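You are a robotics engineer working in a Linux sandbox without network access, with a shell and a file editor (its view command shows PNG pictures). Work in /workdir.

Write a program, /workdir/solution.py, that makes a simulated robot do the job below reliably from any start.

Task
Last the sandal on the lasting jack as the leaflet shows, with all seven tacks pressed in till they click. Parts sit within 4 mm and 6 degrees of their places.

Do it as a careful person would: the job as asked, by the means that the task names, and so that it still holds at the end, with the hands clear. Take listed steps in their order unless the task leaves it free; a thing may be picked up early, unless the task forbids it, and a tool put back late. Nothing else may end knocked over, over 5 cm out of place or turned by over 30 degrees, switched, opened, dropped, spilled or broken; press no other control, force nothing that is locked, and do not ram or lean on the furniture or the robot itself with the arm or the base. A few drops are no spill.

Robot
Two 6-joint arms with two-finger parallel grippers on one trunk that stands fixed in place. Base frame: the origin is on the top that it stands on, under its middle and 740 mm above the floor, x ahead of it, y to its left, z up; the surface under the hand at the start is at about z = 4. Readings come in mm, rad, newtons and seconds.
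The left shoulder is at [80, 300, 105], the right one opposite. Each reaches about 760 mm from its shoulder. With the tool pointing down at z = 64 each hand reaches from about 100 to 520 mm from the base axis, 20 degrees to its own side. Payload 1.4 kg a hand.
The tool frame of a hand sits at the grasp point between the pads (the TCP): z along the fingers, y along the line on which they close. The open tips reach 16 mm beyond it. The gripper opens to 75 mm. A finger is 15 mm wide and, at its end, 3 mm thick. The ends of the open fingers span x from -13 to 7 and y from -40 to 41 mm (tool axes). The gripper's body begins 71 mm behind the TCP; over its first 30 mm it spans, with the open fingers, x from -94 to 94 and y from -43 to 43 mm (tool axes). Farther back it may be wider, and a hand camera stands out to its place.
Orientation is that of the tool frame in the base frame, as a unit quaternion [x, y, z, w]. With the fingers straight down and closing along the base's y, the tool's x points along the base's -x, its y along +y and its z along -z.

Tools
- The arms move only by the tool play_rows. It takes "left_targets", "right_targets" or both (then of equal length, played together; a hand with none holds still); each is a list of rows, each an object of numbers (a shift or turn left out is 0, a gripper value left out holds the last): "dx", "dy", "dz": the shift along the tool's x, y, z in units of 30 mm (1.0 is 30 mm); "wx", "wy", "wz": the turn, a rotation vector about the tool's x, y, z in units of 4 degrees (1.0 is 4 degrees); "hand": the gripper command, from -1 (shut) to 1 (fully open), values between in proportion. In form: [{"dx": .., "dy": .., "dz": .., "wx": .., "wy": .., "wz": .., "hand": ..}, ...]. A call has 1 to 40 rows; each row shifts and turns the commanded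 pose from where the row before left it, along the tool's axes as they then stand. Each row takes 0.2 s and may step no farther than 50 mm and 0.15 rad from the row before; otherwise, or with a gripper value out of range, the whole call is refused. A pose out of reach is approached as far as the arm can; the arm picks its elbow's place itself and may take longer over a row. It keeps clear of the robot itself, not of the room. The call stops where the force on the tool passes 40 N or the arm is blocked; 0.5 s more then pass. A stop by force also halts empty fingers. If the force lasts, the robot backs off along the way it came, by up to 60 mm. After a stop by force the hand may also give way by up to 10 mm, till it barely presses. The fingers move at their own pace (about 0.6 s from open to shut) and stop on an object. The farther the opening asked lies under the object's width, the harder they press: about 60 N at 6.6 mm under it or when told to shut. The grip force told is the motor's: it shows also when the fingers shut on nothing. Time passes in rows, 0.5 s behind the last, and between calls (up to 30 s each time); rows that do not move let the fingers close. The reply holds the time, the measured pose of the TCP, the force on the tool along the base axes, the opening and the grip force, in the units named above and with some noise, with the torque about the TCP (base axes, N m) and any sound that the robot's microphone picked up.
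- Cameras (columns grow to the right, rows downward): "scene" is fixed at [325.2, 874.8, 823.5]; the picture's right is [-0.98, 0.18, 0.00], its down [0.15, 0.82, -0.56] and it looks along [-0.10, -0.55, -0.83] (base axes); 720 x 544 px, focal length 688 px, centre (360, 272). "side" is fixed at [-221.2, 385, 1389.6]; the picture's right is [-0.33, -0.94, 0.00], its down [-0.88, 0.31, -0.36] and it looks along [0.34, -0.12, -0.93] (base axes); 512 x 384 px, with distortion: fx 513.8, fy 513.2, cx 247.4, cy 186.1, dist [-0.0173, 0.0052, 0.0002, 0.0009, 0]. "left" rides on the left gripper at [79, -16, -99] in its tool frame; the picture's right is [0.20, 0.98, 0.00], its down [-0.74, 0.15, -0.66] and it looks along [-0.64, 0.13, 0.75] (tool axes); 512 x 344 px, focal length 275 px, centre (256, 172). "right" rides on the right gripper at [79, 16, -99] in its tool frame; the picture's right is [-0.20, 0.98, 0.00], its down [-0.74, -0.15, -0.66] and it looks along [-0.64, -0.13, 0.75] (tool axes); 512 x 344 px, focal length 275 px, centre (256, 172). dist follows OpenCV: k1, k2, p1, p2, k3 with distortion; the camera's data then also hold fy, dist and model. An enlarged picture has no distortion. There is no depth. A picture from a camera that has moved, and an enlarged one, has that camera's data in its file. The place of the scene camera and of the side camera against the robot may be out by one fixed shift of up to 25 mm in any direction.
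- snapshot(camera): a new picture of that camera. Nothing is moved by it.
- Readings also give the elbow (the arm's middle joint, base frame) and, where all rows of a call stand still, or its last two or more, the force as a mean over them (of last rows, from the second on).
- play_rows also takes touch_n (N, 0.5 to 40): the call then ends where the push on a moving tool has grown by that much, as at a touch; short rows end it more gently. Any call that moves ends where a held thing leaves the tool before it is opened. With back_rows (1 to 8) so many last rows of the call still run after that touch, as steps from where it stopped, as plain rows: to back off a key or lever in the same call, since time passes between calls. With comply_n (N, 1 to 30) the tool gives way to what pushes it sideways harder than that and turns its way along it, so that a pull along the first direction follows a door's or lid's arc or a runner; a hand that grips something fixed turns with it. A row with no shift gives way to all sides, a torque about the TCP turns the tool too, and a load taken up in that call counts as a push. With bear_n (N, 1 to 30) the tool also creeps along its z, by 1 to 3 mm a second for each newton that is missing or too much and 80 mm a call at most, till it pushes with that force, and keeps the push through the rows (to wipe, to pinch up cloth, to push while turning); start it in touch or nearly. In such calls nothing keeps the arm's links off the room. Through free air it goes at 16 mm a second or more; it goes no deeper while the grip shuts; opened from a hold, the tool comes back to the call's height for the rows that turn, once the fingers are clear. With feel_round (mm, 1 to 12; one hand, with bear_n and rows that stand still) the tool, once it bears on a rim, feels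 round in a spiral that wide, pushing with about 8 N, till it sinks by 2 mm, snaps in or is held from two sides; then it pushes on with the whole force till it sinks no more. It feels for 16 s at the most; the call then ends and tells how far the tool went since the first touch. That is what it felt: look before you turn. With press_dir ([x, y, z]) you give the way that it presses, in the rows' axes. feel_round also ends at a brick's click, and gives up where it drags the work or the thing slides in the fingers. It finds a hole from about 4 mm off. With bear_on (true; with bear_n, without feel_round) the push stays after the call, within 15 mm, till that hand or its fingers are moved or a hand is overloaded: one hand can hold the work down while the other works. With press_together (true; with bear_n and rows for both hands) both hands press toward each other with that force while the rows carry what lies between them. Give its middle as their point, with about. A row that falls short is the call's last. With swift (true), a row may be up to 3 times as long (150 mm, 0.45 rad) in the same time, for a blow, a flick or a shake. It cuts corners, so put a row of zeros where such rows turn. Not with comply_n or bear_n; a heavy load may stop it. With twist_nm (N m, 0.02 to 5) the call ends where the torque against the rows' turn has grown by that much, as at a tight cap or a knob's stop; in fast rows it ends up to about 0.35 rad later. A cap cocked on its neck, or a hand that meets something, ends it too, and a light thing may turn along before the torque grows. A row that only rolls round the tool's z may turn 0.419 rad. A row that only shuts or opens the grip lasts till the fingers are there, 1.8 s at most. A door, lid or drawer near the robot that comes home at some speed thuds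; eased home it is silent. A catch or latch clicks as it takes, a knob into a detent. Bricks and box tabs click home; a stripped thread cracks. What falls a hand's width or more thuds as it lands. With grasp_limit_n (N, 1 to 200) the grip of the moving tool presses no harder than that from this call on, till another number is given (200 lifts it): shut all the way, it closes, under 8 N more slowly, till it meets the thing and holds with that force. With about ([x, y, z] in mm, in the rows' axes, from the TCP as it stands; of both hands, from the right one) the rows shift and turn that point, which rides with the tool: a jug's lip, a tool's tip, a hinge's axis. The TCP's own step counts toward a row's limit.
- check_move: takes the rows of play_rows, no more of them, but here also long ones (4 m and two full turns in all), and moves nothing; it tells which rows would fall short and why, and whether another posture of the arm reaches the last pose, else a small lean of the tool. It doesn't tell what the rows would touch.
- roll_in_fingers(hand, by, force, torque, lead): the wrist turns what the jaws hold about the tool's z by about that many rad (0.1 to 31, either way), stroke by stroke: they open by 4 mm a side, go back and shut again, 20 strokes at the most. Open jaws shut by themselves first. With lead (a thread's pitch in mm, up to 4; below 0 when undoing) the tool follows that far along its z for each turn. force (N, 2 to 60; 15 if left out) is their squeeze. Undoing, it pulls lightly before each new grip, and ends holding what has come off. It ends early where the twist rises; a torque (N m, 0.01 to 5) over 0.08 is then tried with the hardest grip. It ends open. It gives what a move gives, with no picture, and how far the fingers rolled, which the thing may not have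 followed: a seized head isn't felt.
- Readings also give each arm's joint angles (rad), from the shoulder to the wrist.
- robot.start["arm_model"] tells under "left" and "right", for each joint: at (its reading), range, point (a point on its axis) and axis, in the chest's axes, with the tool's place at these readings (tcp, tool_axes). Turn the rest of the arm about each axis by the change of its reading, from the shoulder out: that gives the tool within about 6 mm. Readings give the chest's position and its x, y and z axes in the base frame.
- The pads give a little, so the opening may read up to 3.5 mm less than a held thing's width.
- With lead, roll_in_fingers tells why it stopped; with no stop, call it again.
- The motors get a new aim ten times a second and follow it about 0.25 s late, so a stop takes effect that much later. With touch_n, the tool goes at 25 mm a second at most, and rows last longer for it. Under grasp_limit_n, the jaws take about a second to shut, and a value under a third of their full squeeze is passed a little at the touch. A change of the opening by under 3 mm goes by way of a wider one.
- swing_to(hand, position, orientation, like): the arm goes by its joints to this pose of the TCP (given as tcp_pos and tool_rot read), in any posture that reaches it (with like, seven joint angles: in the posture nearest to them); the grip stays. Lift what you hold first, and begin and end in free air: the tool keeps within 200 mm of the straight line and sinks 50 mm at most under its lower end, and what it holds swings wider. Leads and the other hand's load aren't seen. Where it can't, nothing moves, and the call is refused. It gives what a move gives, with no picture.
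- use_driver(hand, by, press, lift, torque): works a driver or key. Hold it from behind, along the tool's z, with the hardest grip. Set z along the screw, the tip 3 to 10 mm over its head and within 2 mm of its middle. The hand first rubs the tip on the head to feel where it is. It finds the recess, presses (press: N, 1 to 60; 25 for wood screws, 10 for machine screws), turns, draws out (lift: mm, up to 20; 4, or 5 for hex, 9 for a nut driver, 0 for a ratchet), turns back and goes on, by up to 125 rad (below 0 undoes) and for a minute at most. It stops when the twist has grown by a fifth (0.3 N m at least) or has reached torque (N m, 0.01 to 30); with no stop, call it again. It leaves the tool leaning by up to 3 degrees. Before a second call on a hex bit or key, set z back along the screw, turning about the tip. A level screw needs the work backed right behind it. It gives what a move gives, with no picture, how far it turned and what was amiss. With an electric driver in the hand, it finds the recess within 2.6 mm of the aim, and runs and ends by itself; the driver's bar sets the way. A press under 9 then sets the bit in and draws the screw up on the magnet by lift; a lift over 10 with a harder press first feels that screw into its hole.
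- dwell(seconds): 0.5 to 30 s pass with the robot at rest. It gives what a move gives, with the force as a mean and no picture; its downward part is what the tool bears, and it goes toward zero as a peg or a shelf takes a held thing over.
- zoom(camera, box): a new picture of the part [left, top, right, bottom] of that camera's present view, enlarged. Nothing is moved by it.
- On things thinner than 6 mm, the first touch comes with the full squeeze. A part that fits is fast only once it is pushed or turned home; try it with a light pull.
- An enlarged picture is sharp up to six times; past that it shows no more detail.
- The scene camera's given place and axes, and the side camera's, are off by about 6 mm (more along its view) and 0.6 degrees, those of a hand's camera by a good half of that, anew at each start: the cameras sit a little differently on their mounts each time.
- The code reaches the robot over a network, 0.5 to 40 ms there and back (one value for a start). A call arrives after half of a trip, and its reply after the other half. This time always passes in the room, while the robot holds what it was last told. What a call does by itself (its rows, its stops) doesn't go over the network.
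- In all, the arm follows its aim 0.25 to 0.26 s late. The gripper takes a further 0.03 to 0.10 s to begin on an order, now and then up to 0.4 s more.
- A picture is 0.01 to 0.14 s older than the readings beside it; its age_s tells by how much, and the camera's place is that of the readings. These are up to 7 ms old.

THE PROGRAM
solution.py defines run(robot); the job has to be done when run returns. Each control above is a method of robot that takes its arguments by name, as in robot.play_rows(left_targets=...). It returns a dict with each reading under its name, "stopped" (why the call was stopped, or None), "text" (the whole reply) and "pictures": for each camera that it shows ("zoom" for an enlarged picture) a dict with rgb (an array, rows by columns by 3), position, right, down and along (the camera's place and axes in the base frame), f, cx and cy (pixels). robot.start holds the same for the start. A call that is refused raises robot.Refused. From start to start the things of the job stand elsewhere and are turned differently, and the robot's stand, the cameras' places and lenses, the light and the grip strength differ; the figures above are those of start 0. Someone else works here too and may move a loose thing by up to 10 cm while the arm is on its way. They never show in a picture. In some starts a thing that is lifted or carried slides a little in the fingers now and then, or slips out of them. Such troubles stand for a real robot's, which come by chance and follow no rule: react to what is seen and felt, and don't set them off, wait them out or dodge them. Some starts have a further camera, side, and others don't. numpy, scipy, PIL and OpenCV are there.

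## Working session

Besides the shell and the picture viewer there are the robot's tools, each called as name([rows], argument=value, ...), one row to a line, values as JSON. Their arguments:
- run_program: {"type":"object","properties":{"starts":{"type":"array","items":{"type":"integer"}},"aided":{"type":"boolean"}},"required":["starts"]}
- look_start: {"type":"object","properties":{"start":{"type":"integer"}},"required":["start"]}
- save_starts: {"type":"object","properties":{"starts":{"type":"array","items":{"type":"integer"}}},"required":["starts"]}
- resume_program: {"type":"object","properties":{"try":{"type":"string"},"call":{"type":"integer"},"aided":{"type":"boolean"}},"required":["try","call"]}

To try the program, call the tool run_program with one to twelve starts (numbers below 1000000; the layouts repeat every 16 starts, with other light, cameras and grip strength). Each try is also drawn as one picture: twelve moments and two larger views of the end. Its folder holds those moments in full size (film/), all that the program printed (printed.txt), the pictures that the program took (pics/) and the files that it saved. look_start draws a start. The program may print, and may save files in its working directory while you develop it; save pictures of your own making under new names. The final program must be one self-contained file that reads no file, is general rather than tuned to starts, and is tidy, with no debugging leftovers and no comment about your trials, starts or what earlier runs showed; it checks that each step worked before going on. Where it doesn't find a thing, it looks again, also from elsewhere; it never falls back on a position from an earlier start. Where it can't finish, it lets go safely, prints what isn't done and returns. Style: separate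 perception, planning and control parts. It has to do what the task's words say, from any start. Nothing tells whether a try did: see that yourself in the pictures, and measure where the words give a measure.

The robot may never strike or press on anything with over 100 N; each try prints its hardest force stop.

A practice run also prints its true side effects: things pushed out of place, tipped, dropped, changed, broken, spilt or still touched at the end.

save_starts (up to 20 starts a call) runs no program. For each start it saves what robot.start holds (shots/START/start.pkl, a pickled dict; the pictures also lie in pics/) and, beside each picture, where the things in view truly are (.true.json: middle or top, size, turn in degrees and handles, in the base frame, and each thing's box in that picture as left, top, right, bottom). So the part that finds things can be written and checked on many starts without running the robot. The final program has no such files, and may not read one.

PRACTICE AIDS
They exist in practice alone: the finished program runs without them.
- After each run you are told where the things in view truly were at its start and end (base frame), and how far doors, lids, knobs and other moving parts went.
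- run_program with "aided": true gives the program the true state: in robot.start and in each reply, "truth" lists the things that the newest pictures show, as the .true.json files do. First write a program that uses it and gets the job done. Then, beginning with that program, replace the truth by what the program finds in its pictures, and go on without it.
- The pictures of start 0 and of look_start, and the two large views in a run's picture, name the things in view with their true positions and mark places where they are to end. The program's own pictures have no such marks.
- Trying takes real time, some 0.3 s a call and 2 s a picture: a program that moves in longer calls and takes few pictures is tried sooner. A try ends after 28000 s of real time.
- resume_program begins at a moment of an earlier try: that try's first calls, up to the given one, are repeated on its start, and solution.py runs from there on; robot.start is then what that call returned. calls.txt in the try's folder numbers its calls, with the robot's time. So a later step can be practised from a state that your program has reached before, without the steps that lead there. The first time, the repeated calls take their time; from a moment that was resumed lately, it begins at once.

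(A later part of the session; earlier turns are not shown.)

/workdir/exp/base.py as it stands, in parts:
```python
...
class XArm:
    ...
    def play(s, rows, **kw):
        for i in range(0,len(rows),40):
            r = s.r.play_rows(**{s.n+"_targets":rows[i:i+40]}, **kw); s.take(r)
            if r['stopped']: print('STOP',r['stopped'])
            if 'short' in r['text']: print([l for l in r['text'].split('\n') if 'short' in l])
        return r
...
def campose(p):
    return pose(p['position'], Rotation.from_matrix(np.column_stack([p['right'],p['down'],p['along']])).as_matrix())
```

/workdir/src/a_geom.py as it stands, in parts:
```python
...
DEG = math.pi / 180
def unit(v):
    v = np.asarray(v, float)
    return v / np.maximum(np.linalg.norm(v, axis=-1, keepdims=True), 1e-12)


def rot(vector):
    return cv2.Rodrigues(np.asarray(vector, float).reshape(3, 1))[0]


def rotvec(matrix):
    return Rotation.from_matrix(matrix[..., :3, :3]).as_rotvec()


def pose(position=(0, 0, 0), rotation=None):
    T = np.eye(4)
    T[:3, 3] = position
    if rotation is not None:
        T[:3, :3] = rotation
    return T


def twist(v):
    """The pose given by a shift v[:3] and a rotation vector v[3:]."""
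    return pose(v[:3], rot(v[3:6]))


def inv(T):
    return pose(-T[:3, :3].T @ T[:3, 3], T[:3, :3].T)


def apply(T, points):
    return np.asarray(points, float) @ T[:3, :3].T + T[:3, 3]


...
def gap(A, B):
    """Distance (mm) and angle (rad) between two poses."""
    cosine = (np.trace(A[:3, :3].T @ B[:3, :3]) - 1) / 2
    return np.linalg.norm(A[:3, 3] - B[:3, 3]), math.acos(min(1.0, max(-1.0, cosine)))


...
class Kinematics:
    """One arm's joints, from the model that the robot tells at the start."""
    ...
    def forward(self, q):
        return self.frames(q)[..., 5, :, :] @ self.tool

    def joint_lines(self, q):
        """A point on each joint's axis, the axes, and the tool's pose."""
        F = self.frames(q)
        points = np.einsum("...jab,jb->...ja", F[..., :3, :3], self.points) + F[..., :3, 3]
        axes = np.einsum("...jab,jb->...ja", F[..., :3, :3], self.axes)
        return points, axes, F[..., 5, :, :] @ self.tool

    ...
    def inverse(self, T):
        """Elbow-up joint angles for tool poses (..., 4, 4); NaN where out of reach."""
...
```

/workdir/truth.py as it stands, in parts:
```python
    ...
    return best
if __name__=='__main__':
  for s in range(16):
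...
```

```bash
cd /workdir; ls runs; tail -n 3 runs/00[56]*/printed.txt
```

```text
002_start13
003_start13
004_start6
005_start22
005_start6
==> runs/005_start22/printed.txt <==
right [ 0.99  0.14  1.27  1.4   2.15 -1.15] [ 0.006  0.007 -0.012  0.012  0.002  0.003] [-1.4  1.9  0.8] 119.0 149
right [ 0.89  0.43  1.18  1.3   2.02 -1.4 ] [ 0.001  0.003 -0.017  0.015  0.002  0.003] [-0.3  0.2  3.4] 120.8 152
right [ 0.97  0.3   1.36  0.97  2.24 -1.72] [-0.     0.008 -0.014  0.022 -0.003  0.011] [-0.6 -1.  -1.6] 122.9 155

==> runs/005_start6/printed.txt <==
right [ 0.89  0.43  1.18  1.3   2.02 -1.4 ] [ 0.001 -0.002 -0.005  0.001  0.001 -0.005] [0.7 0.9 2.5] 120.0 150
right [ 0.99  0.14  1.27  1.4   2.15 -1.15] [-0.003  0.009 -0.007 -0.005 -0.01  -0.005] [ 1.8  2.8 -1.9] 121.8 152
right [ 1.04 -0.4   1.74  1.31  2.1  -1.69] [-0.004 -0.004  0.005 -0.003  0.    -0.001] [ 0.9 -1.1  0.2] 123.9 155
```

```bash
cd /workdir
cat > mont.py <<'E'
import numpy as np, cv2
from PIL import Image
def mont(ims,cols,path,scale=1.0,labels=None):
    h=max(i.shape[0] for i in ims); w=max(i.shape[1] for i in ims)
    rows=(len(ims)+cols-1)//cols
    M=np.zeros((rows*h,cols*w,3),np.uint8)
    for k,i in enumerate(ims):
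        if i.ndim==2: i=np.dstack([i]*3)
        i=np.ascontiguousarray(i).copy()
        if labels is not None: cv2.putText(i,str(labels[k]),(4,16),0,0.55,(255,255,0),1)
        M[k//cols*h:k//cols*h+i.shape[0],k%cols*w:k%cols*w+i.shape[1]]=i
    if scale!=1: M=cv2.resize(M,None,fx=scale,fy=scale,interpolation=cv2.INTER_AREA)
    Image.fromarray(M).save(path)
E
python - <<'E'
import pickle
from mont import *
L=pickle.load(open('runs/005_start6/log.pkl','rb'))
mont([L[i]['pic']['rgb'] for i in (0,5,10,15,24,36)],3,'pics/a.png')
E
```

```text
(no output)
```

View /workdir/pics/a.png

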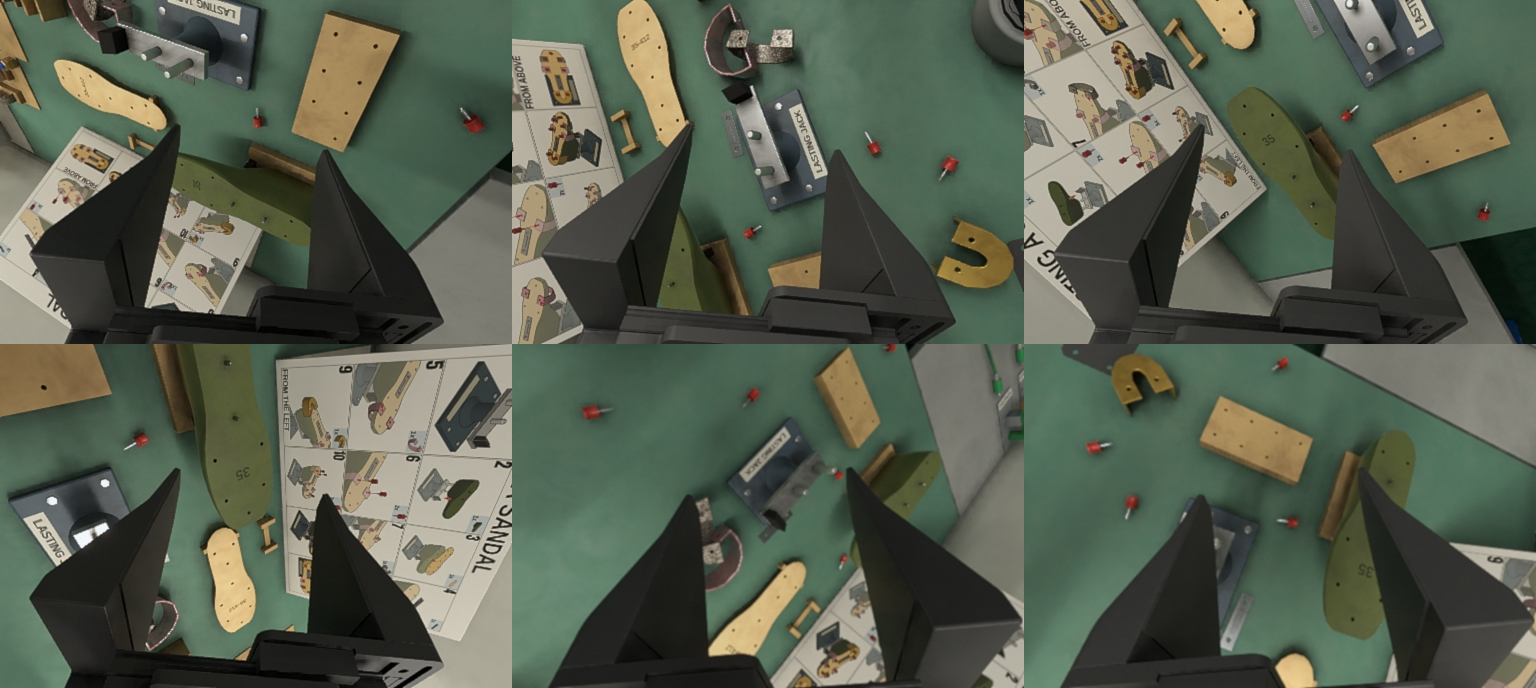

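```bash
cd /workdir; cat > sfm.py <<'E'
import pickle,sys
exec(open('src/a_geom.py').read()); exec(open('exp/base.py').read())
from scipy.sparse import lil_matrix, coo_matrix
import scipy.sparse as sp, scipy.sparse.linalg as spl
np.set_printoptions(suppress=True,precision=2,linewidth=170)
def feats(L):
    masks={}
    for h in('left','right'):
        st=np.array([l['pic']['rgb'].max(2) for l in L if l['cam']==h]); m=np.percentile(st,75,axis=0)<85
        masks[h]=~ndimage.binary_dilation(m,iterations=5)
    sift=cv2.SIFT_create(contrastThreshold=0.02)
    F=[]
    for l in L:
        g=cv2.cvtColor(l['pic']['rgb'],cv2.COLOR_RGB2GRAY); g=cv2.resize(g,None,fx=2,fy=2,interpolation=cv2.INTER_CUBIC)
        m=cv2.resize(masks[l['cam']].astype(np.uint8),None,fx=2,fy=2)
        k,d=sift.detectAndCompute(g,m)
        uv=(np.array([x.pt for x in k])+0.25)/2
        d=np.sqrt(d/d.sum(1,keepdims=True))
        p=l['pic']; F.append(((uv-[p['cx'],p['cy']])/p['f'],d))
    return F
def tri(C,D):
    A=np.eye(3)-D[:,:,None]*D[:,None,:]
    return np.linalg.solve(A.sum(0)+1e-9*np.eye(3),np.einsum('nij,nj->i',A,C))
def tracks(F,P,tol,ratio=0.8):
    par={}
    def find(a):
        while par.setdefault(a,a)!=a: a=par[a]
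        return a
    bf=cv2.BFMatcher()
    for i in range(len(F)):
        for j in range(i):
            m=[a for a,b in bf.knnMatch(F[i][1],F[j][1],k=2) if a.distance<ratio*b.distance]
            if len(m)<8: continue
            a=np.array([x.queryIdx for x in m]); b=np.array([x.trainIdx for x in m])
            da=unit(np.c_[F[i][0][a],np.ones(len(a))])@P[i][:3,:3].T; db=unit(np.c_[F[j][0][b],np.ones(len(a))])@P[j][:3,:3].T
            bl=unit(P[i][:3,3]-P[j][:3,3]); e=np.abs((unit(np.cross(da,bl))*db).sum(1))
            ok=e<tol
            if tol>0.02:
                if ok.sum()<12: continue
                E,inl=cv2.findEssentialMat(F[i][0][a[ok]],F[j][0][b[ok]],np.eye(3),cv2.RANSAC,0.999,1/275)
                if inl is None or inl.sum()<12: continue
                ok[np.where(ok)[0][inl.ravel()==0]]=False
            for x,y in zip(a[ok],b[ok]): par[find((i,)+tuple(np.round(F[i][0][x],5)))]=find((j,)+tuple(np.round(F[j][0][y],5)))
    G={}
    for a in list(par): G.setdefault(find(a),[]).append(a)
    return [np.array(g) for g in G.values() if len(g)>=3 and len({x[0] for x in g})==len(g)]
def ba(TR,P,P0,it=15,sig=0.4/275,prior=(10,0.06)):
    P=np.array(P); n=len(P)
    Xs=[];ob=[]
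    for t in TR:
        i=t[:,0].astype(int); D=np.einsum('nij,nj->ni',P[i,:3,:3],unit(np.c_[t[:,1:],np.ones(len(t))]))
        x=tri(P[i,:3,3],D)
        if ((x-P[i,:3,3])*D).sum(1).min()<60 or np.linalg.norm(x)>1200 or (D@D.T).min()>0.995: continue
        ob+= [(a,len(Xs),u,v) for a,u,v in t]; Xs.append(x)
    Xs=np.array(Xs); ob=np.array(ob); ci=ob[:,0].astype(int); pi=ob[:,1].astype(int)
    for k in range(it):
        R=P[ci,:3,:3]; d=Xs[pi]-P[ci,:3,3]; c=np.einsum('nji,nj->ni',R,d)
        r=c[:,:2]/c[:,2:]-ob[:,2:]
        Jp=np.zeros((len(c),2,3)); Jp[:,0,0]=Jp[:,1,1]=1/c[:,2]; Jp[:,:,2]=-c[:,:2]/c[:,2:]**2
        Jx=Jp@np.swapaxes(R,1,2); Jc=np.concatenate([-Jx,np.cross(Jx,d[:,None,:])],2)
        s=sig*max(1,40*0.6**k); e=np.linalg.norm(r,axis=1); w=1/np.sqrt(1+(e/(2*s))**2)/sig
        rows=np.arange(2*len(c)).reshape(-1,2,1)
        J=coo_matrix(((np.concatenate([Jc,Jx],2)*w[:,None,None]).ravel(),(np.broadcast_to(rows,(len(c),2,9)).ravel(),np.broadcast_to(np.c_[ci[:,None]*6+np.arange(6),6*n+pi[:,None]*3+np.arange(3)][:,None,:],(len(c),2,9)).ravel())),shape=(2*len(c),6*n+3*len(Xs))).tocsr()
        pw=np.r_[np.tile(np.repeat(1/np.array(prior)**2,3),n),np.full(3*len(Xs),1e-4)]
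        pr=np.r_[np.c_[P[:,:3,3]-P0[:,:3,3],rotvec(P[:,:3,:3]@np.swapaxes(P0[:,:3,:3],1,2))].ravel(),np.zeros(3*len(Xs))]
        H=(J.T@J+sp.diags(pw)).tocsc()
        dx=-spl.spsolve(H,J.T@(r*w[:,None]).ravel()+pw*pr)
        for i in range(n): P[i]=pose(P[i,:3,3]+dx[6*i:6*i+3],rot(dx[6*i+3:6*i+6])@P[i,:3,:3])
        Xs+=dx[6*n:].reshape(-1,3)
    good=e<1/275
    print('obs',len(e),'good',good.sum(),'med px',np.median(e)*275)
    return P,Xs,np.bincount(ci[good],minlength=n),(ci,pi,ob[:,2:],good)
if __name__=='__main__':
    run=sys.argv[1]
    L=[l for l in pickle.load(open(run+'/log.pkl','rb')) if l['tag']=='v']
    F=feats(L); P0=np.array([campose(l['pic']) for l in L])
    P,Xs,cnt,_=ba(tracks(F,P0,0.15),P0,P0)
    P,Xs,cnt,_=ba(tracks(F,P,0.012,0.9),P,P0)
    P,Xs,cnt,obs=ba(tracks(F,P,0.005,0.92),P,P0)
    pickle.dump((P,Xs,cnt,obs),open(run+'/sfm.pkl','wb'))
    for l,p,p0,c in list(zip(L,P,P0,cnt))[::3]:
        T=p@inv(p0)@l['T']
        print(l['arm'][0],l['q'],c,T[:3,3]-l['T'][:3,3],rotvec(T[:3,:3]@l['T'][:3,:3].T)/DEG)
E
time python sfm.py runs/005_start6; python sfm.py runs/005_start22
```

```text
obs 12795 good 11785 med px 0.23472361456617213
obs 5956 good 4805 med px 0.29808853601457963
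obs 8176 good 7014 med px 0.2813681558097077
l [ 0.22 -0.25  1.81  1.37  1.15  0.24] 179 [-5.66  0.42 -2.69] [-0.74  1.38 -0.47]
l [ 0.47 -0.21  1.64  1.14  0.95  1.48] 279 [-1.17  0.99 -4.23] [-0.15  0.01  0.32]
l [0.49 0.06 1.76 0.82 1.03 1.55] 245 [-0.2  -0.33 -1.27] [-0.07  0.32  0.09]
l [0.69 0.43 1.12 1.17 0.94 1.37] 242 [1.43 1.88 0.18] [ 0.11 -0.13 -0.14]
l [0.82 0.06 1.45 1.41 1.42 1.76] 130 [-0.36 -1.25  0.25] [ 0.4   0.11 -0.72]
l [ 0.91  0.01  1.64  1.12  2.12 -1.  ] 321 [3.02 5.01 1.6 ] [2.23 0.97 0.19]
l [ 0.89 -0.52  2.07  1.07  2.08 -1.6 ] 294 [ 2.46  1.35 -2.38] [2.24 0.35 0.43]
l [ 1.01  0.09  1.66  1.33  2.24 -1.75] 95 [ 6.29 -3.08  4.25] [2.49 0.53 0.05]
r [ 0.57 -0.37  1.93  1.22  0.99  1.04] 50 [ 0.05 -0.24  3.78] [-0.39 -0.18  0.38]
r [ 0.36 -0.22  2.09  0.54  0.93  1.35] 144 [-0.93 -1.14  6.08] [-0.32 -0.32  1.08]
r [ 0.54 -0.04  1.43  1.2   0.83  1.48] 67 [-3.26  3.21  1.8 ] [-0.49 -0.05  0.79]
r [0.59 0.46 0.9  1.32 0.94 1.51] 54 [-2.79  2.02 -1.15] [-0.57  0.04  0.37]
r [0.65 0.21 1.62 0.79 0.81 1.76] 24 [-2.84 -1.87 -1.24] [-0.82  0.2   0.49]
r [ 0.84  0.07  1.62  1.02  2.16 -1.34] 132 [-0.2   1.9  -0.46] [ 0.64 -0.48  0.51]
r [ 0.99  0.15  1.27  1.4   2.14 -1.16] 152 [-1.06  3.02 -2.73] [ 0.51 -0.09  0.07]
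Still running in the background as job /tmp/bash_jobs.1000/e55467ddfe01 (pid 1249).
real	6m32.783s
user	8m40.861s
sys	0m11.867s
```

```bash
cd /workdir; cat > fitk.py <<'E'
import pickle,sys
exec(open('src/a_geom.py').read()); exec(open('exp/base.py').read())
np.set_printoptions(suppress=True,precision=2,linewidth=170)
run=sys.argv[1]
L=[l for l in pickle.load(open(run+'/log.pkl','rb')) if l['tag']=='v']
P,Xs,cnt,obs=pickle.load(open(run+'/sfm.pkl','rb'))
d=pickle.load(open('shots/6/start.pkl','rb'))
K={h:Kinematics(d['arm_model'][h],np.array([0,0,105.])) for h in('left','right')}
def torque(k,q):
    p,a,T=k.joint_lines(q)
    ms=[(1.3,(p[1]+p[2])/2,1),(1.0,(p[2]+p[3])/2,2),(0.45,(p[3]+p[4])/2,3),(0.35,p[5],4),(0.6,apply(T,[-35,0,-85]),5)]
    t=np.zeros(6)
    for m,c,j in ms:
        for i in range(j+1): t[i]+=np.cross((c-p[i])/1000,[0,0,-9.8*m])@a[i]
    return t
for h in K:
    I=[i for i,l in enumerate(L) if l['arm']==h and cnt[i]>40]; k=K[h]
    Q=np.array([k.inverse(L[i]['T']) for i in I]); TQ=np.array([torque(k,q) for q in Q])
    Cn=np.array([inv(L[i]['T'])@campose(L[i]['pic']) for i in I]); print(h,len(I),Cn[:,:3,3].mean(0),Cn[:,:3,3].std(0))
    C=Cn[0]
    mv=np.sign(Q-np.array([L[i-1]['q'] if i else Q[0] for i in I]))
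    for mode in ('o','oc','ob','ocb','ocbm','ocbs'):
        def f(x):
            G=twist(x[:6]*[1,1,1,DEG,DEG,DEG]); out=[]
            dq=x[13:19]+('c' in mode)*x[19:25]*TQ+('b' in mode)*x[25:31]*np.tanh(TQ/0.1)+('m' in mode)*x[31:37]*mv+('s' in mode)*x[31:37]*(Q-Q.mean(0))
            T=k.forward(Q+dq*DEG)@twist(x[7:13]*[1,1,1,DEG,DEG,DEG])@C
            for i,t in zip(I,T):
                p=G@pose(P[i][:3,3]+(P[i][:3,3]-[350,0,100])*x[6]/100,P[i][:3,:3])
                e=inv(t)@p; out.append(np.r_[e[:3,3],rotvec(e)/DEG*4])
            return np.r_[np.ravel(out),x*0.1]
        r=least_squares(f,np.zeros(37),loss='soft_l1'); e=r.fun[:-37].reshape(-1,6); x=r.x
        print(mode,'rms',np.sqrt((e**2).mean(0))/[1,1,1,4,4,4],'G',x[:7]); 
        if len(mode)>2: print('    cam',x[7:13],'off',x[13:19],'\n    c',x[19:25],'b',x[25:31],'m',x[31:37])
E
python fitk.py runs/005_start6
```

```text
left 22 [ 79.16 -16.47 -99.36] [0.68 0.34 0.42]
o rms [0.49 0.77 0.49 0.12 0.13 0.13] G [ 0.91 16.64  4.3   1.87  1.16  1.69  0.38]
oc rms [0.48 0.76 0.27 0.1  0.08 0.12] G [ 0.86 17.27  1.32  2.13  1.44  1.86  0.81]
ob rms [0.5  0.75 0.48 0.11 0.13 0.12] G [ 0.89 16.65  4.12  1.9   1.24  1.72  0.42]
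ocb rms [0.48 0.76 0.27 0.1  0.08 0.12] G [ 0.86 17.28  1.33  2.13  1.44  1.85  0.8 ]
    cam [ 5.54  1.96 -6.11  0.24  0.4   0.13] off [-3.01  0.27 -0.09  2.27  0.56 -1.65] 
    c [-0.    0.05  0.08  0.13  0.56 -0.49] b [-0.    0.27 -0.09  0.13  0.09  0.06] m [0. 0. 0. 0. 0. 0.]
ocbm rms [0.43 0.64 0.24 0.08 0.07 0.07] G [ 0.88 17.43  1.4   2.16  1.45  1.82  0.63]
    cam [ 5.13  1.98 -5.86  0.23  0.37  0.13] off [-2.96  0.33 -0.12  2.25  0.59 -1.66] 
    c [-0.    0.05  0.08  0.09  0.62  0.05] b [ 0.    0.33 -0.12  0.2   0.03 -0.01] m [-0.1   0.01 -0.   -0.01 -0.04 -0.04]
ocbs rms [0.47 0.78 0.25 0.09 0.09 0.1 ] G [ 0.87 17.46  1.85  2.13  1.4   1.84  0.63]
    cam [ 5.28  1.99 -6.47  0.23  0.35  0.13] off [-2.99  0.16  0.16  2.49  0.65 -1.67] 
    c [ 0.    0.11 -0.02  0.07 -0.84 -0.36] b [-0.    0.16  0.16 -0.1   0.11 -0.21] m [-0.19 -0.51 -0.08 -0.09 -0.69 -0.04]
right 21 [  79.06   16.69 -100.27] [0.71 0.75 0.42]
o rms [0.66 0.53 0.37 0.12 0.13 0.1 ] G [-1.69 20.28  2.13  2.4   0.66 -0.16  0.26]
oc rms [0.62 0.47 0.3  0.1  0.08 0.09] G [-1.74 20.11 -0.47  2.21  0.87 -0.32  0.72]
ob rms [0.65 0.55 0.39 0.11 0.11 0.1 ] G [-1.69 20.31  1.98  2.4   0.66 -0.15  0.26]
ocb rms [0.61 0.47 0.3  0.1  0.07 0.09] G [-1.74 20.08 -0.49  2.21  0.86 -0.31  0.72]
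    cam [-0.7   0.51  6.07 -0.02  0.11  0.48] off [ 0.38 -0.05 -0.11 -1.77 -1.66  0.87] 
    c [ 0.    0.05  0.08  0.46  0.31 -0.22] b [-0.   -0.05 -0.11  0.04  0.09  0.02] m [0. 0. 0. 0. 0. 0.]
ocbm rms [0.52 0.36 0.23 0.07 0.06 0.07] G [-1.75 20.44 -0.4   2.19  0.93 -0.35  0.64]
    cam [-0.88  0.48  6.06 -0.05  0.06  0.51] off [ 0.4   0.04 -0.16 -1.77 -1.65  0.88] 
    c [-0.    0.04  0.09  0.35  0.23 -0.38] b [ 0.    0.04 -0.16  0.08  0.11 -0.07] m [-0.1  -0.01 -0.01  0.01 -0.02 -0.01]
ocbs rms [0.58 0.45 0.24 0.09 0.07 0.09] G [-1.72 19.58 -0.64  2.14  0.89 -0.28  0.53]
    cam [-0.91  0.44  5.73 -0.01  0.11  0.48] off [ 0.4  -0.27 -0.03 -1.91 -1.73  0.82] 
    c [ 0.    0.16  0.07  0.43  1.55 -0.13] b [-0.   -0.27 -0.03  0.05  0.05 -0.2 ] m [-0.32 -0.94 -0.11  0.11  0.59  0.  ]
```

```bash
cd /workdir; python fitk.py runs/005_start22 2>&1 | grep -A2 -E "^(left|right|ocbm)" | grep -v "^o \|^oc \|--"; python - <<'E'
import pickle
exec(open('src/a_geom.py').read()); exec(open('exp/base.py').read())
np.set_printoptions(suppress=True,precision=3,linewidth=170)
for h in('left','right'):
  A=[]
  for s in range(16):
    d=pickle.load(open(f'shots/{s}/start.pkl','rb'))
    k=Kinematics(d['arm_model'][h],np.array([0,0,105.]))
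    C=inv(k.tool)@campose(d['pictures'][h]); A.append(np.r_[C[:3,3],rotvec(C)/DEG,d['pictures'][h]['f'],d['pictures'][h]['cx'],d['pictures'][h]['cy'],d['pictures'][h]['age_s'],k.base])
  A=np.array(A); print(A.mean(0),'\n',A.std(0)); print(A[:,6])
E
```

```text
left 22 [ 79.22 -16.39 -99.49] [0.58 0.28 0.29]
ocbm rms [0.25 0.35 0.19 0.08 0.06 0.07] G [ 0.96 16.64  2.27  2.14  1.68  1.52 -1.61]
    cam [-2.82  0.45 -1.65 -0.1   0.17  0.64] off [-2.69  0.45 -0.04  1.77  0.54 -0.99] 
    c [-0.    0.04  0.07  0.39  0.62  0.02] b [-0.    0.45 -0.04  0.15  0.03  0.16] m [-0.14 -0.01 -0.02  0.02 -0.    0.01]
right 21 [  79.24   16.56 -100.22] [0.68 0.5  0.29]
ocbm rms [0.46 0.58 0.36 0.1  0.08 0.08] G [-1.81 18.32  2.37  1.94  1.4  -0.51 -1.64]
    cam [-7.53  0.71  6.93  0.11 -0.06  0.59] off [ 0.09  0.15 -0.22 -0.64 -1.73  1.12] 
    c [0.   0.05 0.14 0.05 0.57 0.37] b [-0.    0.15 -0.22 -0.8  -0.    0.08] m [-0.1  -0.01 -0.01  0.   -0.   -0.03]
[ 79.011 -16.584 -99.45  -34.33  -27.964  74.705 275.1   256.    172.      0.058  60.    300.     64.1  ] 
 [0.549 0.432 0.408 0.053 0.068 0.045 0.    0.    0.    0.03  0.    0.    0.   ]
[275.1 275.1 275.1 275.1 275.1 275.1 275.1 275.1 275.1 275.1 275.1 275.1 275.1 275.1 275.1 275.1]
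[  78.775   16.273 -100.309  -29.483  -36.247   96.828  275.1    256.     172.       0.06    60.    -300.      64.1  ] 
 [0.434 0.508 0.184 0.05  0.074 0.043 0.    0.    0.    0.037 0.    0.    0.   ]
[275.1 275.1 275.1 275.1 275.1 275.1 275.1 275.1 275.1 275.1 275.1 275.1 275.1 275.1 275.1 275.1]
```

```bash
cd /workdir; python - <<'E'
s=open('fitk.py').read()
s=s.replace("    C=Cn[0]\n","""    C=pose(Cn[:,:3,3].mean(0),Rotation.from_matrix(Cn[:,:3,:3]).mean().as_matrix()); print(C[:3,3],rotvec(C))
    Q0=Q.copy()
    if sys.argv[2]=='cam': Q=np.array([k.inverse(campose(L[i]['pic'])@inv(C)) for i in I]); print('dq',(Q-Q0).std(0)/DEG)
""").replace("('o','oc','ob','ocb','ocbm','ocbs')","('oc','ocm')")
open('fitk.py','w').write(s)
E
for m in tcp cam; do python fitk.py runs/005_start22 $m; done
```

```text
left 22 [ 79.22 -16.39 -99.49] [0.58 0.28 0.29]
[ 79.22 -16.39 -99.49] [-0.6  -0.49  1.3 ]
oc rms [0.4  0.58 0.32 0.11 0.07 0.14] G [ 0.93 16.38  2.42  2.11  1.71  1.58 -1.41]
ocm rms [0.25 0.36 0.18 0.08 0.07 0.07] G [ 0.96 16.69  2.13  2.16  1.69  1.52 -1.59]
    cam [-2.59  0.13 -1.61 -0.08  0.16  0.76] off [-2.68  0.9   0.01  1.83  0.55 -0.87] 
    c [0.   0.04 0.05 0.52 0.71 1.61] b [ 0. -0.  0. -0.  0. -0.] m [-0.14 -0.01 -0.01  0.03 -0.    0.01]
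right 21 [  79.24   16.56 -100.22] [0.68 0.5  0.29]
[  79.24   16.56 -100.22] [-0.51 -0.63  1.69]
oc rms [0.43 0.75 0.42 0.09 0.08 0.13] G [-1.8  18.37  1.63  2.02  1.32 -0.47 -1.63]
ocm rms [0.46 0.59 0.36 0.1  0.08 0.08] G [-1.81 18.32  2.38  1.94  1.4  -0.51 -1.64]
    cam [-7.92  0.62  6.6  -0.02 -0.05  0.6 ] off [ 0.09  0.29 -0.44 -1.43 -1.73  1.06] 
    c [0.   0.05 0.14 0.05 0.57 1.06] b [-0. -0.  0.  0. -0. -0.] m [-0.1  -0.01 -0.01  0.   -0.   -0.03]
left 22 [ 79.22 -16.39 -99.49] [0.58 0.28 0.29]
[ 79.22 -16.39 -99.49] [-0.6  -0.49  1.3 ]
dq [0.07 0.09 0.08 0.11 0.08 0.11]
oc rms [0.44 0.62 0.32 0.09 0.07 0.12] G [ 0.88 15.89  2.48  2.11  1.65  1.67 -1.43]
ocm rms [0.3  0.3  0.18 0.06 0.06 0.03] G [ 0.92 16.25  2.24  2.17  1.64  1.6  -1.6 ]
    cam [-2.47  0.12 -1.73 -0.08  0.12  0.76] off [-2.74  0.86  0.    1.89  0.54 -0.86] 
    c [-0.    0.04  0.05  0.44  0.59  1.35] b [-0. -0.  0. -0.  0.  0.] m [-0.14 -0.02 -0.01  0.01  0.01 -0.02]
right 21 [  79.24   16.56 -100.22] [0.68 0.5  0.29]
[  79.24   16.56 -100.22] [-0.51 -0.63  1.69]
dq [0.08 0.09 0.11 0.11 0.07 0.07]
oc rms [0.39 0.72 0.44 0.08 0.08 0.11] G [-1.79 18.03  2.9   2.08  1.36 -0.46 -1.62]
ocm rms [0.45 0.51 0.36 0.07 0.08 0.04] G [-1.79 18.06  3.35  2.    1.45 -0.49 -1.65]
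    cam [-7.76  0.73  5.91 -0.04 -0.06  0.57] off [ 0.11  0.28 -0.21 -1.46 -1.75  1.12] 
    c [0.   0.05 0.11 0.03 0.53 1.23] b [ 0. -0.  0.  0. -0.  0.] m [-0.11 -0.01 -0.   -0.01 -0.   -0.03]
```

```bash
cd /workdir
cat > src/c1_calib.py <<'E'


# ======================================================================
# Perception: pictures and the calibration of arms and hand cameras
# ======================================================================

class Calibration:
    """Where an arm and its camera truly are, given what the motors read."""

    SIGMA = np.r_[[2 * DEG] * 6, [4.0] * 3, [0.45 * DEG] * 3, 0.3]
    GIVE = np.array([0, 0.045, 0.08, 0.42, 0.55, 0.8]) * DEG     # per N m of gravity
    PLAY = np.array([0.12, 0.01, 0, 0, 0, 0.01]) * DEG

    def __init__(self, kin, told_mount):
        self.kin, self.told_mount = kin, told_mount
        self.values = np.zeros(len(self.SIGMA))

    def gravity(self, q):
        p, axes, T = self.kin.joint_lines(q)
        hand = T[..., :3, :3] @ np.array([-35.0, 0, -85]) + T[..., :3, 3]
        links = [(1.3, (p[..., 1, :] + p[..., 2, :]) / 2), (1.0, (p[..., 2, :] + p[..., 3, :]) / 2),
                 (0.45, (p[..., 3, :] + p[..., 4, :]) / 2), (0.35, p[..., 5, :]), (0.6, hand)]
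        torque = np.zeros(np.shape(q))
        for j, (mass, centre) in enumerate(links):
            each = (np.cross(centre[..., None, :] - p, -0.0098 * mass * Z) * axes).sum(-1)
            torque[..., :j + 2] += each[..., :j + 2]
        return torque

    def error(self, q, heading=0, values=None):
        values = self.values if values is None else values
        return values[:6] + (1 + values[12]) * self.GIVE * self.gravity(q) - self.PLAY * heading

    def mount(self, values=None):
        return self.told_mount @ twist((self.values if values is None else values)[6:12])

    def tool(self, q, heading=0, values=None):
        return self.kin.forward(q + self.error(q, heading, values))

    def joints(self, T):
        """The readings at which the tool truly has the pose T."""
        q = self.kin.inverse(T)
        return q - self.error(q)


class View:
    """One picture of a hand camera. Pixel centres have whole coordinates."""

    def __init__(self, picture, calibration, heading, opening):
        self.rgb, self.f = picture["rgb"], picture["f"]
        self.centre = np.array([picture["cx"], picture["cy"]]) - 0.5
        self.size = np.array(self.rgb.shape[1::-1])
        self.calibration, self.heading, self.opening = calibration, heading, opening
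        self.told = told_pose(picture)
        self.update()

    def update(self):
        cal = self.calibration
        self.q = cal.kin.inverse(self.told @ inv(cal.told_mount))
        self.tool = cal.tool(self.q, self.heading)
        self.pose = self.tool @ cal.mount()

    def project(self, points):
        c = apply(inv(self.pose), points)
        return self.f * c[..., :2] / np.maximum(c[..., 2:], 1.0) + self.centre

    def rays(self, pixels):
        flat = (np.asarray(pixels, float) - self.centre) / self.f
        return unit(np.concatenate([flat, np.ones_like(flat[..., :1])], -1)) @ self.pose[:3, :3].T

    def on_level(self, pixels, z):
        rays, eye = self.rays(pixels), self.pose[:3, 3]
        return eye + rays * (z - eye[2]) / np.minimum(rays[..., 2:], -0.02)

    def inside(self, pixels, border=0):
        return ((pixels >= border) & (pixels <= self.size - 1 - border)).all(-1)


def told_pose(picture):
    axes = np.column_stack([picture["right"], picture["down"], picture["along"]])
    return pose(picture["position"], Rotation.from_matrix(axes).as_matrix())


def nearest_point(origins, rays):
    across = np.eye(3) - rays[:, :, None] * rays[:, None, :]
    return np.linalg.solve(across.sum(0) + 1e-9 * np.eye(3), np.einsum("nij,nj->i", across, origins))


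def keypoints(view, usable):
    grey = cv2.resize(cv2.cvtColor(view.rgb, cv2.COLOR_RGB2GRAY), None, fx=2, fy=2, interpolation=cv2.INTER_CUBIC)
    mask = cv2.resize(usable.astype(np.uint8), grey.shape[::-1], interpolation=cv2.INTER_NEAREST)
    found, marks = cv2.SIFT_create(1500, contrastThreshold=0.015).detectAndCompute(grey, mask)
    if len(found) < 2:
        return np.zeros((0, 2)), np.zeros((0, 128), np.float32)
    pixels = (np.array([k.pt for k in found]) - 0.75) / 2
    return pixels, np.sqrt(marks / np.maximum(marks.sum(1, keepdims=True), 1))


def link_keypoints(views, features, tolerance, ratio):
    """Pairs (view, keypoint, view, keypoint) that look alike and whose rays meet near the bench."""
    rays = [v.rays(f[0]).astype(np.float32) for v, f in zip(views, features)]
    pairs = []
    for i, j in itertools.combinations(range(len(views)), 2):
        if min(len(rays[i]), len(rays[j])) < 10:
            continue
        A, B = views[i].pose[:3, 3], views[j].pose[:3, 3]
        off_plane = np.abs(unit(np.cross(rays[i], B - A)).astype(np.float32) @ rays[j].T)
        distance = 2 - 2 * features[i][1] @ features[j][1].T
        distance[off_plane > max(tolerance, 0.02)] = 4
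        a, b = np.arange(len(distance)), distance.argmin(1)
        best = distance[a, b]
        mutual = distance.argmin(0)[b] == a
        distance[a, b] = 4
        good = mutual & (best < ratio ** 2 * distance.min(1)) & (best < 0.16) & (off_plane[a, b] < tolerance)
        cosine = (rays[i] * rays[j][b]).sum(1)
        reach = (rays[i] @ (B - A) - cosine * (rays[j][b] @ (B - A))) / np.maximum(1 - cosine ** 2, 1e-6)
        height = A[2] + reach * rays[i][:, 2]
        good &= (reach > 80) & (reach < 900) & (np.abs(height - 120) < 160 + 800 * tolerance) & (cosine < 0.997)
        if good.sum() >= 6:
            pairs += [(i, m, j, n) for m, n in zip(a[good], b[good])]
    return pairs


def chain_links(pairs):
    parent = {}

    def root(node):
        while parent.setdefault(node, node) != node:
            node = parent[node]
        return node

    for i, m, j, n in pairs:
        parent[root((i, m))] = root((j, n))
    groups = {}
    for node in list(parent):
        groups.setdefault(root(node), []).append(node)
    return [g for g in groups.values() if len({i for i, _ in g}) == len(g)]


def adjust_bundle(views, features, tracks, loose, extra=None):
    """Fits the calibrations so that the rays of each track meet. Returns the share that does."""
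    cals = list({id(v.calibration): v.calibration for v in views}.values())
    size, count = len(Calibration.SIGMA), len(views)
    cam = np.array([i for t in tracks for i, _ in t])
    spot = np.repeat(np.arange(len(tracks)), [len(t) for t in tracks])
    pixels = np.array([features[i][0][k] for t in tracks for i, k in t])
    focal = np.array([v.f for v in views])[cam, None]
    seen = (pixels - np.array([v.centre for v in views])[cam]) / focal
    sigma = np.r_[np.tile(Calibration.SIGMA, len(cals)), np.tile([0.3] * 3 + [0.07 * DEG] * 3, count)]
    x = np.r_[np.concatenate([c.values for c in cals]), np.zeros(6 * count)]
    first = size * len(cals)

    def cameras(x):
        P = np.zeros((count, 4, 4))
        for n, cal in enumerate(cals):
            own = [i for i, v in enumerate(views) if v.calibration is cal]
            values = x[n * size:(n + 1) * size]
            q, heading = np.array([views[i].q for i in own]), np.array([views[i].heading for i in own])
            P[own] = cal.tool(q, heading, values) @ cal.mount(values)
        jitter = x[first:].reshape(-1, 6)
        P[:, :3, 3] += jitter[:, :3]
        P[:, :3, :3] = Rotation.from_rotvec(jitter[:, 3:]).as_matrix() @ P[:, :3, :3]
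        return P

    def summed(index, n, terms):
        out = np.zeros((n,) + terms.shape[1:])
        np.add.at(out, index, terms)
        return out

    P = cameras(x)
    rays = np.einsum("nij,nj->ni", P[cam, :3, :3], unit(np.c_[seen, np.ones(len(seen))]))
    across = np.eye(3) - rays[:, :, None] * rays[:, None, :]
    points = np.linalg.solve(summed(spot, len(tracks), across) + 1e-9 * np.eye(3),
                             summed(spot, len(tracks), across @ P[cam, :3, 3:]))[..., 0]
    for scale in np.geomspace(loose, 0.6, 14):
        P = cameras(x)
        moves = np.zeros((6 * count, len(x)))
        moves[:, first:] = np.eye(6 * count)
        for k in range(first):
            Q = cameras(x + 1e-3 * sigma * (np.arange(len(x)) == k))
            turn = rotvec(Q[:, :3, :3] @ np.swapaxes(P[:, :3, :3], 1, 2))
            moves[:, k] = np.c_[Q[:, :3, 3] - P[:, :3, 3], turn].ravel() / (1e-3 * sigma[k])
        R, d = P[cam, :3, :3], points[spot] - P[cam, :3, 3]
        c = np.einsum("nji,nj->ni", R, d)
        depth = np.maximum(c[:, 2:], 40)
        miss = (c[:, :2] / depth - seen) * focal
        length = np.linalg.norm(miss, axis=1)
        weight = ((c[:, 2] > 40) / (1 + (length / scale) ** 2) / (0.6 * scale))[:, None, None]
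        flat = np.concatenate([np.tile(np.eye(2), (len(c), 1, 1)), -(c[:, :2] / depth)[:, :, None]], 2)
        by_point = weight * (focal / depth)[:, :, None] * flat @ np.swapaxes(R, 1, 2)
        by_camera = np.concatenate([-by_point, np.cross(by_point, d[:, None, :])], 2)
        r = weight * miss[:, :, None]
        pt, ct = np.swapaxes(by_point, 1, 2), np.swapaxes(by_camera, 1, 2)
        V = np.linalg.inv(summed(spot, len(tracks), pt @ by_point) + 1e-5 * np.eye(3))
        W = np.zeros((len(tracks), count, 6, 3))
        W[spot, cam] = ct @ by_point
        W = W.reshape(len(tracks), -1, 3)
        point_pull = summed(spot, len(tracks), pt @ r)
        WV = (W @ V).transpose(1, 0, 2).reshape(6 * count, -1)
        S = -WV @ W.transpose(1, 0, 2).reshape(6 * count, -1).T
        for i, block in enumerate(summed(cam, count, ct @ by_camera)):
            S[6 * i:6 * i + 6, 6 * i:6 * i + 6] += block
        g = summed(cam, count, ct @ r).ravel() - WV @ point_pull.ravel()
        H, pull = moves.T @ S @ moves + np.diag(sigma ** -2), moves.T @ g + x / sigma ** 2
        for n, cal in enumerate(cals if extra else []):
            own = slice(n * size, (n + 1) * size)
            more_H, more_pull = extra(cal, x[own])
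            H[own, own] += more_H
            pull[own] += more_pull
        step = -np.linalg.solve(H, pull)
        x += step
        points -= (V @ (point_pull + np.swapaxes(W, 1, 2) @ (moves @ step)[:, None]))[..., 0].clip(-60, 60)
    covariance = np.linalg.inv(H)
    for n, cal in enumerate(cals):
        cal.values = x[n * size:(n + 1) * size].copy()
        cal.covariance = covariance[n * size:(n + 1) * size, n * size:(n + 1) * size]
    for view in views:
        view.update()
    return np.bincount(cam[length < 1], minlength=count)


def calibrate(views, usable, extra=None):
    """Calibrates both arms from pictures of the bench. Returns the good keypoints per picture."""
    features = [keypoints(v, usable(v)) for v in views]
    for tolerance, ratio, loose in ((0.2, 0.72, 25), (0.03, 0.8, 6), (0.006, 0.85, 2)):
        pairs = link_keypoints(views, features, tolerance, ratio)
        tracks = chain_links(pairs) if tolerance < 0.1 else [[(i, m), (j, n)] for i, m, j, n in pairs]
        if len(tracks) < 30:
            return np.zeros(len(views), int)
        support = adjust_bundle(views, features, tracks, loose, extra)
    return support
E
cat > t_cal.py <<'E'
import pickle,sys,time
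exec(open('src/a_geom.py').read()); exec(open('src/c1_calib.py').read())
np.set_printoptions(suppress=True,precision=2,linewidth=170)
run=sys.argv[1]
L=[l for l in pickle.load(open(run+'/log.pkl','rb')) if l['tag']=='v']
d=pickle.load(open('shots/6/start.pkl','rb'))
def mk(idx):
    C={}
    for h in('left','right'):
        Cn=np.array([inv(l['T'])@told_pose(l['pic']) for l in L if l['arm']==h])
        C[h]=Calibration(Kinematics(d['arm_model'][h],np.array([0,0,105.])),pose(Cn[:,:3,3].mean(0),Rotation.from_matrix(Cn[:,:3,:3]).mean().as_matrix()))
    return C,[View(L[i]['pic'],C[L[i]['arm']],np.sign(L[i]['q']-L[i-1]['q']),75) for i in idx]
masks={}
for h in('left','right'):
    st=np.array([l['pic']['rgb'].max(2) for l in L if l['cam']==h]); masks[h]=~ndimage.binary_dilation(np.percentile(st,75,axis=0)<85,iterations=5)
ref=None
for idx in (range(44),range(0,44,3),range(1,44,3),range(2,44,3)):
    C,V=mk(idx); t=time.time()
    s=calibrate(V,lambda v:masks['left' if v.calibration is C['left'] else 'right'])
    print(s,time.time()-t)
    for h,c in C.items():
        print(h,c.values[:6]/DEG,c.values[6:9],c.values[9:12]/DEG,c.values[12:], 'sd',np.sqrt(np.diag(c.covariance))[[0,1,2,3,4,5,6,7,8]]/([DEG]*6+[1]*3))
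        if ref:
            q=np.array([[0.6,0.4,1.6,1.0,1.57,0],[0.9,0.3,1.7,0.5,2.0,1]])
            for A,B in zip(c.tool(q),ref[h].tool(q)): print('    ',A[:3,3]-B[:3,3],gap(A,B)[1]/DEG)
    ref=ref or C
E
time python t_cal.py runs/005_start6
```

```text
[428 280 489 593 378 598 584 588 463 523 500 646 391 508 619 575 610 588 498 478 283 336 256 226 171 347 385 601 326 307 284 360 476 342 181 521  76 612 540 570 406 375
 584 288] 151.1367952823639
left [-1.48  0.62 -0.03  2.04  0.59 -1.8 ] [ 2.37  0.72 -6.51] [ 0.37 -0.19 -0.12] [-0.26] sd [0.04 0.06 0.11 0.1  0.03 0.43 0.95 0.14 0.3 ]
right [ 0.96  0.23 -0.14 -1.7  -1.73  1.32] [ 0.61 -1.79  4.36] [ 0.02 -0.09 -0.01] [0.03] sd [0.04 0.07 0.1  0.09 0.03 0.43 0.92 0.12 0.33]
[369 558 499 441 411 525 531 356 210 658 339 369  84 659 657] 21.167109966278076
left [-1.42  0.82 -0.18  2.15  0.57 -1.69] [ 2.44  0.85 -6.79] [ 0.33 -0.21 -0.15] [-0.5] sd [0.08 0.13 0.25 0.21 0.06 0.43 0.96 0.25 0.55]
     [ 0.39 -0.83  0.29] 0.06022121539642583
     [ 0.37 -1.22  0.65] 0.1672113253590101
right [ 0.94  0.31 -0.28 -1.5  -1.72  1.21] [ 0.6  -1.55  3.93] [-0.03 -0.1  -0.02] [-0.05] sd [0.09 0.19 0.19 0.15 0.08 0.43 0.93 0.22 0.97]
     [ 0.16 -0.16  0.47] 0.10532235370887272
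     [ 0.26 -0.06  0.4 ] 0.11385704174991589
[363 317 432 447 558 542 317 269 299 399 429 123 599 405 322] 20.842927932739258
left [-1.52  0.52  0.02  2.05  0.63 -1.85] [ 2.42  0.73 -6.8 ] [ 0.38 -0.19 -0.12] [-0.27] sd [0.08 0.11 0.2  0.16 0.06 0.43 0.97 0.24 0.52]
     [0.02 0.43 0.39] 0.061342593510494786
     [0.13 0.5  0.47] 0.06679644728751169
right [ 0.99  0.26 -0.15 -1.79 -1.72  1.34] [ 0.41 -1.87  3.68] [ 0.01 -0.11 -0.02] [0.03] sd [0.07 0.11 0.23 0.2  0.05 0.43 0.93 0.23 0.69]
     [ 0.22  0.32 -0.15] 0.06294396052520815
     [0.08 0.38 0.02] 0.07112496028768263
[454 573 343 611 624 524 253 187 418 373 509 619 500 371] 19.273448944091797
left [-1.48  0.62 -0.18  2.03  0.59 -1.83] [ 2.36  0.65 -6.89] [ 0.42 -0.19 -0.12] [-0.09] sd [0.07 0.12 0.23 0.22 0.07 0.43 0.97 0.27 0.8 ]
     [ 0.3  -0.15 -0.08] 0.03404697010997368
     [ 0.05 -0.1  -0.18] 0.07005430611523497
right [ 0.91  0.25 -0.02 -1.75 -1.72  1.27] [ 0.78 -1.84  3.95] [ 0.02 -0.08 -0.01] [-0.08] sd [0.08 0.14 0.27 0.25 0.07 0.43 0.93 0.24 0.63]
     [ 0.11 -0.37 -0.23] 0.012168782460644314
     [ 0.35 -0.33 -0.13] 0.04894426542771779
real	3m34.366s
user	4m55.537s
sys	0m21.877s
```

```bash
cd /workdir; python - <<'E'
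import pickle
exec(open('src/a_geom.py').read()); exec(open('src/c1_calib.py').read())
L=[l for l in pickle.load(open('runs/005_start6/log.pkl','rb')) if l['tag']=='v']
masks={}
for h in('left','right'):
    st=np.array([l['pic']['rgb'].max(2) for l in L if l['cam']==h]); masks[h]=~ndimage.binary_dilation(np.percentile(st,75,axis=0)<85,iterations=8)
    Cn=np.array([inv(l['T'])@told_pose(l['pic']) for l in L if l['arm']==h]); masks[h+'C']=pose(Cn[:,:3,3].mean(0),Rotation.from_matrix(Cn[:,:3,:3]).mean().as_matrix())
    print(masks[h+'C'].round(4).tolist())
masks['q']={h:[l['q'] for l in L if l['arm']==h][::3] for h in('left','right')}
pickle.dump(masks,open('exp/masks.pkl','wb'))
E
cat > exp/e2.py <<'E'

import os
LOG=open('log.txt','w')
def say(*a): print(*a,file=LOG,flush=True)
GP=np.array([[0,y,16] for y in(-40,40)]+[[x,y,z] for x in(-94,0,100) for y in(-60,60) for z in(-71,-115)]+[[-44+x,y,z] for x in(-45,45) for y in(-45,45) for z in(-150,-215)])
def run(robot):
    M=pickle.load(open('/workdir/exp/masks.pkl','rb'))
    log=[]; t0=time.time()
    A={h:XArm(robot,h,log) for h in ('left','right')}
    C={h:Calibration(A[h].k,M[h+'C']) for h in A}
    park=np.array([-0.5,0.1,1.4,1.0,1.57,0])
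    for h in A: A[h].joints(park)
    V=[]
    def go(a,q,**kw):
        q0=a.q.copy(); a.joints(q,**kw); a.head=np.sign(a.q-q0)
    def shot(a,tag,box=None):
        p=a.shot(tag,box); log[-1]['head']=a.head; return View(p,C[a.n],a.head,75)
    for h in A:
        for q in M['q'][h]: go(A[h],q); V.append(shot(A[h],'v'))
        A[h].joints(park)
    say(calibrate(V,lambda v:M['left' if v.calibration is C['left'] else 'right']))
    th=robot.start['truth']
    th=th['things'] if isinstance(th,dict) else th
    get=lambda n:[np.array(t['centre']) for t in th if n in t['name']]
    last=get('last')[0]; ins=get('insole')[0]
    on_stand=abs(last[2]-56)<2
    tacks=sorted(get('tack'),key=lambda p:np.linalg.norm(p-[200,100,0]))
    if on_stand: jobs=[('jack',np.array([275,40,45.]),85,14),('last',last,120,14),('insole',ins,120,6),('heel',get('heel piece')[0],38,12),('shank',get('shank')[0],38,4),('tack',tacks[0],16,6)]
    else: jobs=[('last',last,120,10),('vamp',get('vamp')[0],48,12),('toe',get('toe band')[0],48,12),('stand',np.array([423,165,25.]),70,5)]
    rng=np.random.default_rng(2)
    cur=None
    for name,c,rad,n in jobs:
        cands=[]
        for h in A:
            a=A[h]; q=rng.uniform([-1,-1.2,0.4,-1.45,0.1,-1.95],[1.9,1.6,2.9,1.45,3.04,1.95],(150000,6))
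            T=a.k.forward(q); cam=T@C[h].mount()
            d=np.einsum('nji,nj->ni',cam[:,:3,:3],c-cam[:,:3,3]); dist=np.linalg.norm(d,axis=1)
            u,v=d[:,0]/d[:,2],d[:,1]/d[:,2]
            G=np.einsum('nij,kj->nki',T[:,:3,:3],GP)+T[:,None,:3,3]
            ok=(d[:,2]>0)&(abs(u)<0.35)&(v>-0.6+rad/dist*0.8)&(v<-0.17-min(rad,60)/dist*0.6)&(dist<230+1.2*rad)&(G[:,:,2].min(1)>118)&((G[:,:,0]-0.25*G[:,:,2]).max(1)<500)&(np.hypot(G[:,:,0],G[:,:,1]).min(1)>120)&(G[:,:,0].min(1)>-20)
            ok&=np.hypot(G[:,:,0]-60,abs(G[:,:,1])-300).min(1)>120
            for i in np.where(ok)[0]: cands.append((h,q[i],unit(cam[i,:3,3]-c)))
        say(name,len(cands))
        if not cands: continue
        D=np.array([x[2] for x in cands]); pick=[int(D[:,2].argmax())]
        while len(pick)<min(n,len(D)): pick.append(int((D@D[pick].T).max(1).argmin()))
        for h in sorted(A,key=lambda h:h!=cur):
            qs=[cands[i][1] for i in pick if cands[i][0]==h]; a=A[h]
            if qs and cur not in(None,h): A[cur].joints(np.r_[A[cur].q[0],park[1:]]); A[cur].joints(park)
            while qs:
                cur=h; q=qs.pop(int(np.argmin([np.abs(q-a.q).max() for q in qs])))
                def low(q0,q1):
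                    T=a.k.forward(q0+np.linspace(0,1,20)[:,None]*(q1-q0)); G=np.einsum('nij,kj->nki',T[:,:3,:3],GP)+T[:,None,:3,3]
                    return G[:,:,2].min()<112 or (G[:,:,0]-0.25*G[:,:,2]).max()>510 or np.hypot(G[:,:,0],G[:,:,1]).min()<110
                if low(a.q,q):
                    mid=(a.q+q)/2; mid[1:4]=[-0.05,1.25,0.9]
                    if low(a.q,mid) or low(mid,q): say('skip'); continue
                    a.joints(mid)
                go(a,q); v=shot(a,'v2')
                uv=v.project(c)+0.5; r=275*rad/np.linalg.norm(v.pose[:3,3]-c)*1.15
                r=max(r,29); shot(a,name,[max(uv[0]-r*1.49,0),max(uv[1]-r,0),min(uv[0]+r*1.49,512),min(uv[1]+r,344)])
        say(name,time.time()-t0)
    A[cur].joints(np.r_[A[cur].q[0],park[1:]]); A[cur].joints(park)
    for h in A:
        a=A[h]; go(a,np.array([0.1,0.2,1.5,1.2,1.57,0]))
        for hand in (1,0.3,-0.4,-1):
            a.play([{'hand':hand}]); shot(a,'fing'); shot(a,'fingz',[156,100,356,234])
    pickle.dump(dict(log=log,cal={h:C[h].values for h in C},model=robot.start['arm_model']),open('log.pkl','wb'))
E
cat src/a_geom.py src/c1_calib.py exp/base.py exp/e2.py > solution.py
```

```text
[[0.2023, -0.7389, -0.6427, 79.1559], [0.9793, 0.1527, 0.1327, -16.4666], [0.0001, -0.6563, 0.7545, -99.3562], [0.0, 0.0, 0.0, 1.0]]
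[[-0.2038, -0.7383, -0.643, 79.0716], [0.979, -0.1537, -0.1338, 16.7156], [-0.0001, -0.6568, 0.7541, -100.2784], [0.0, 0.0, 0.0, 1.0]]
```

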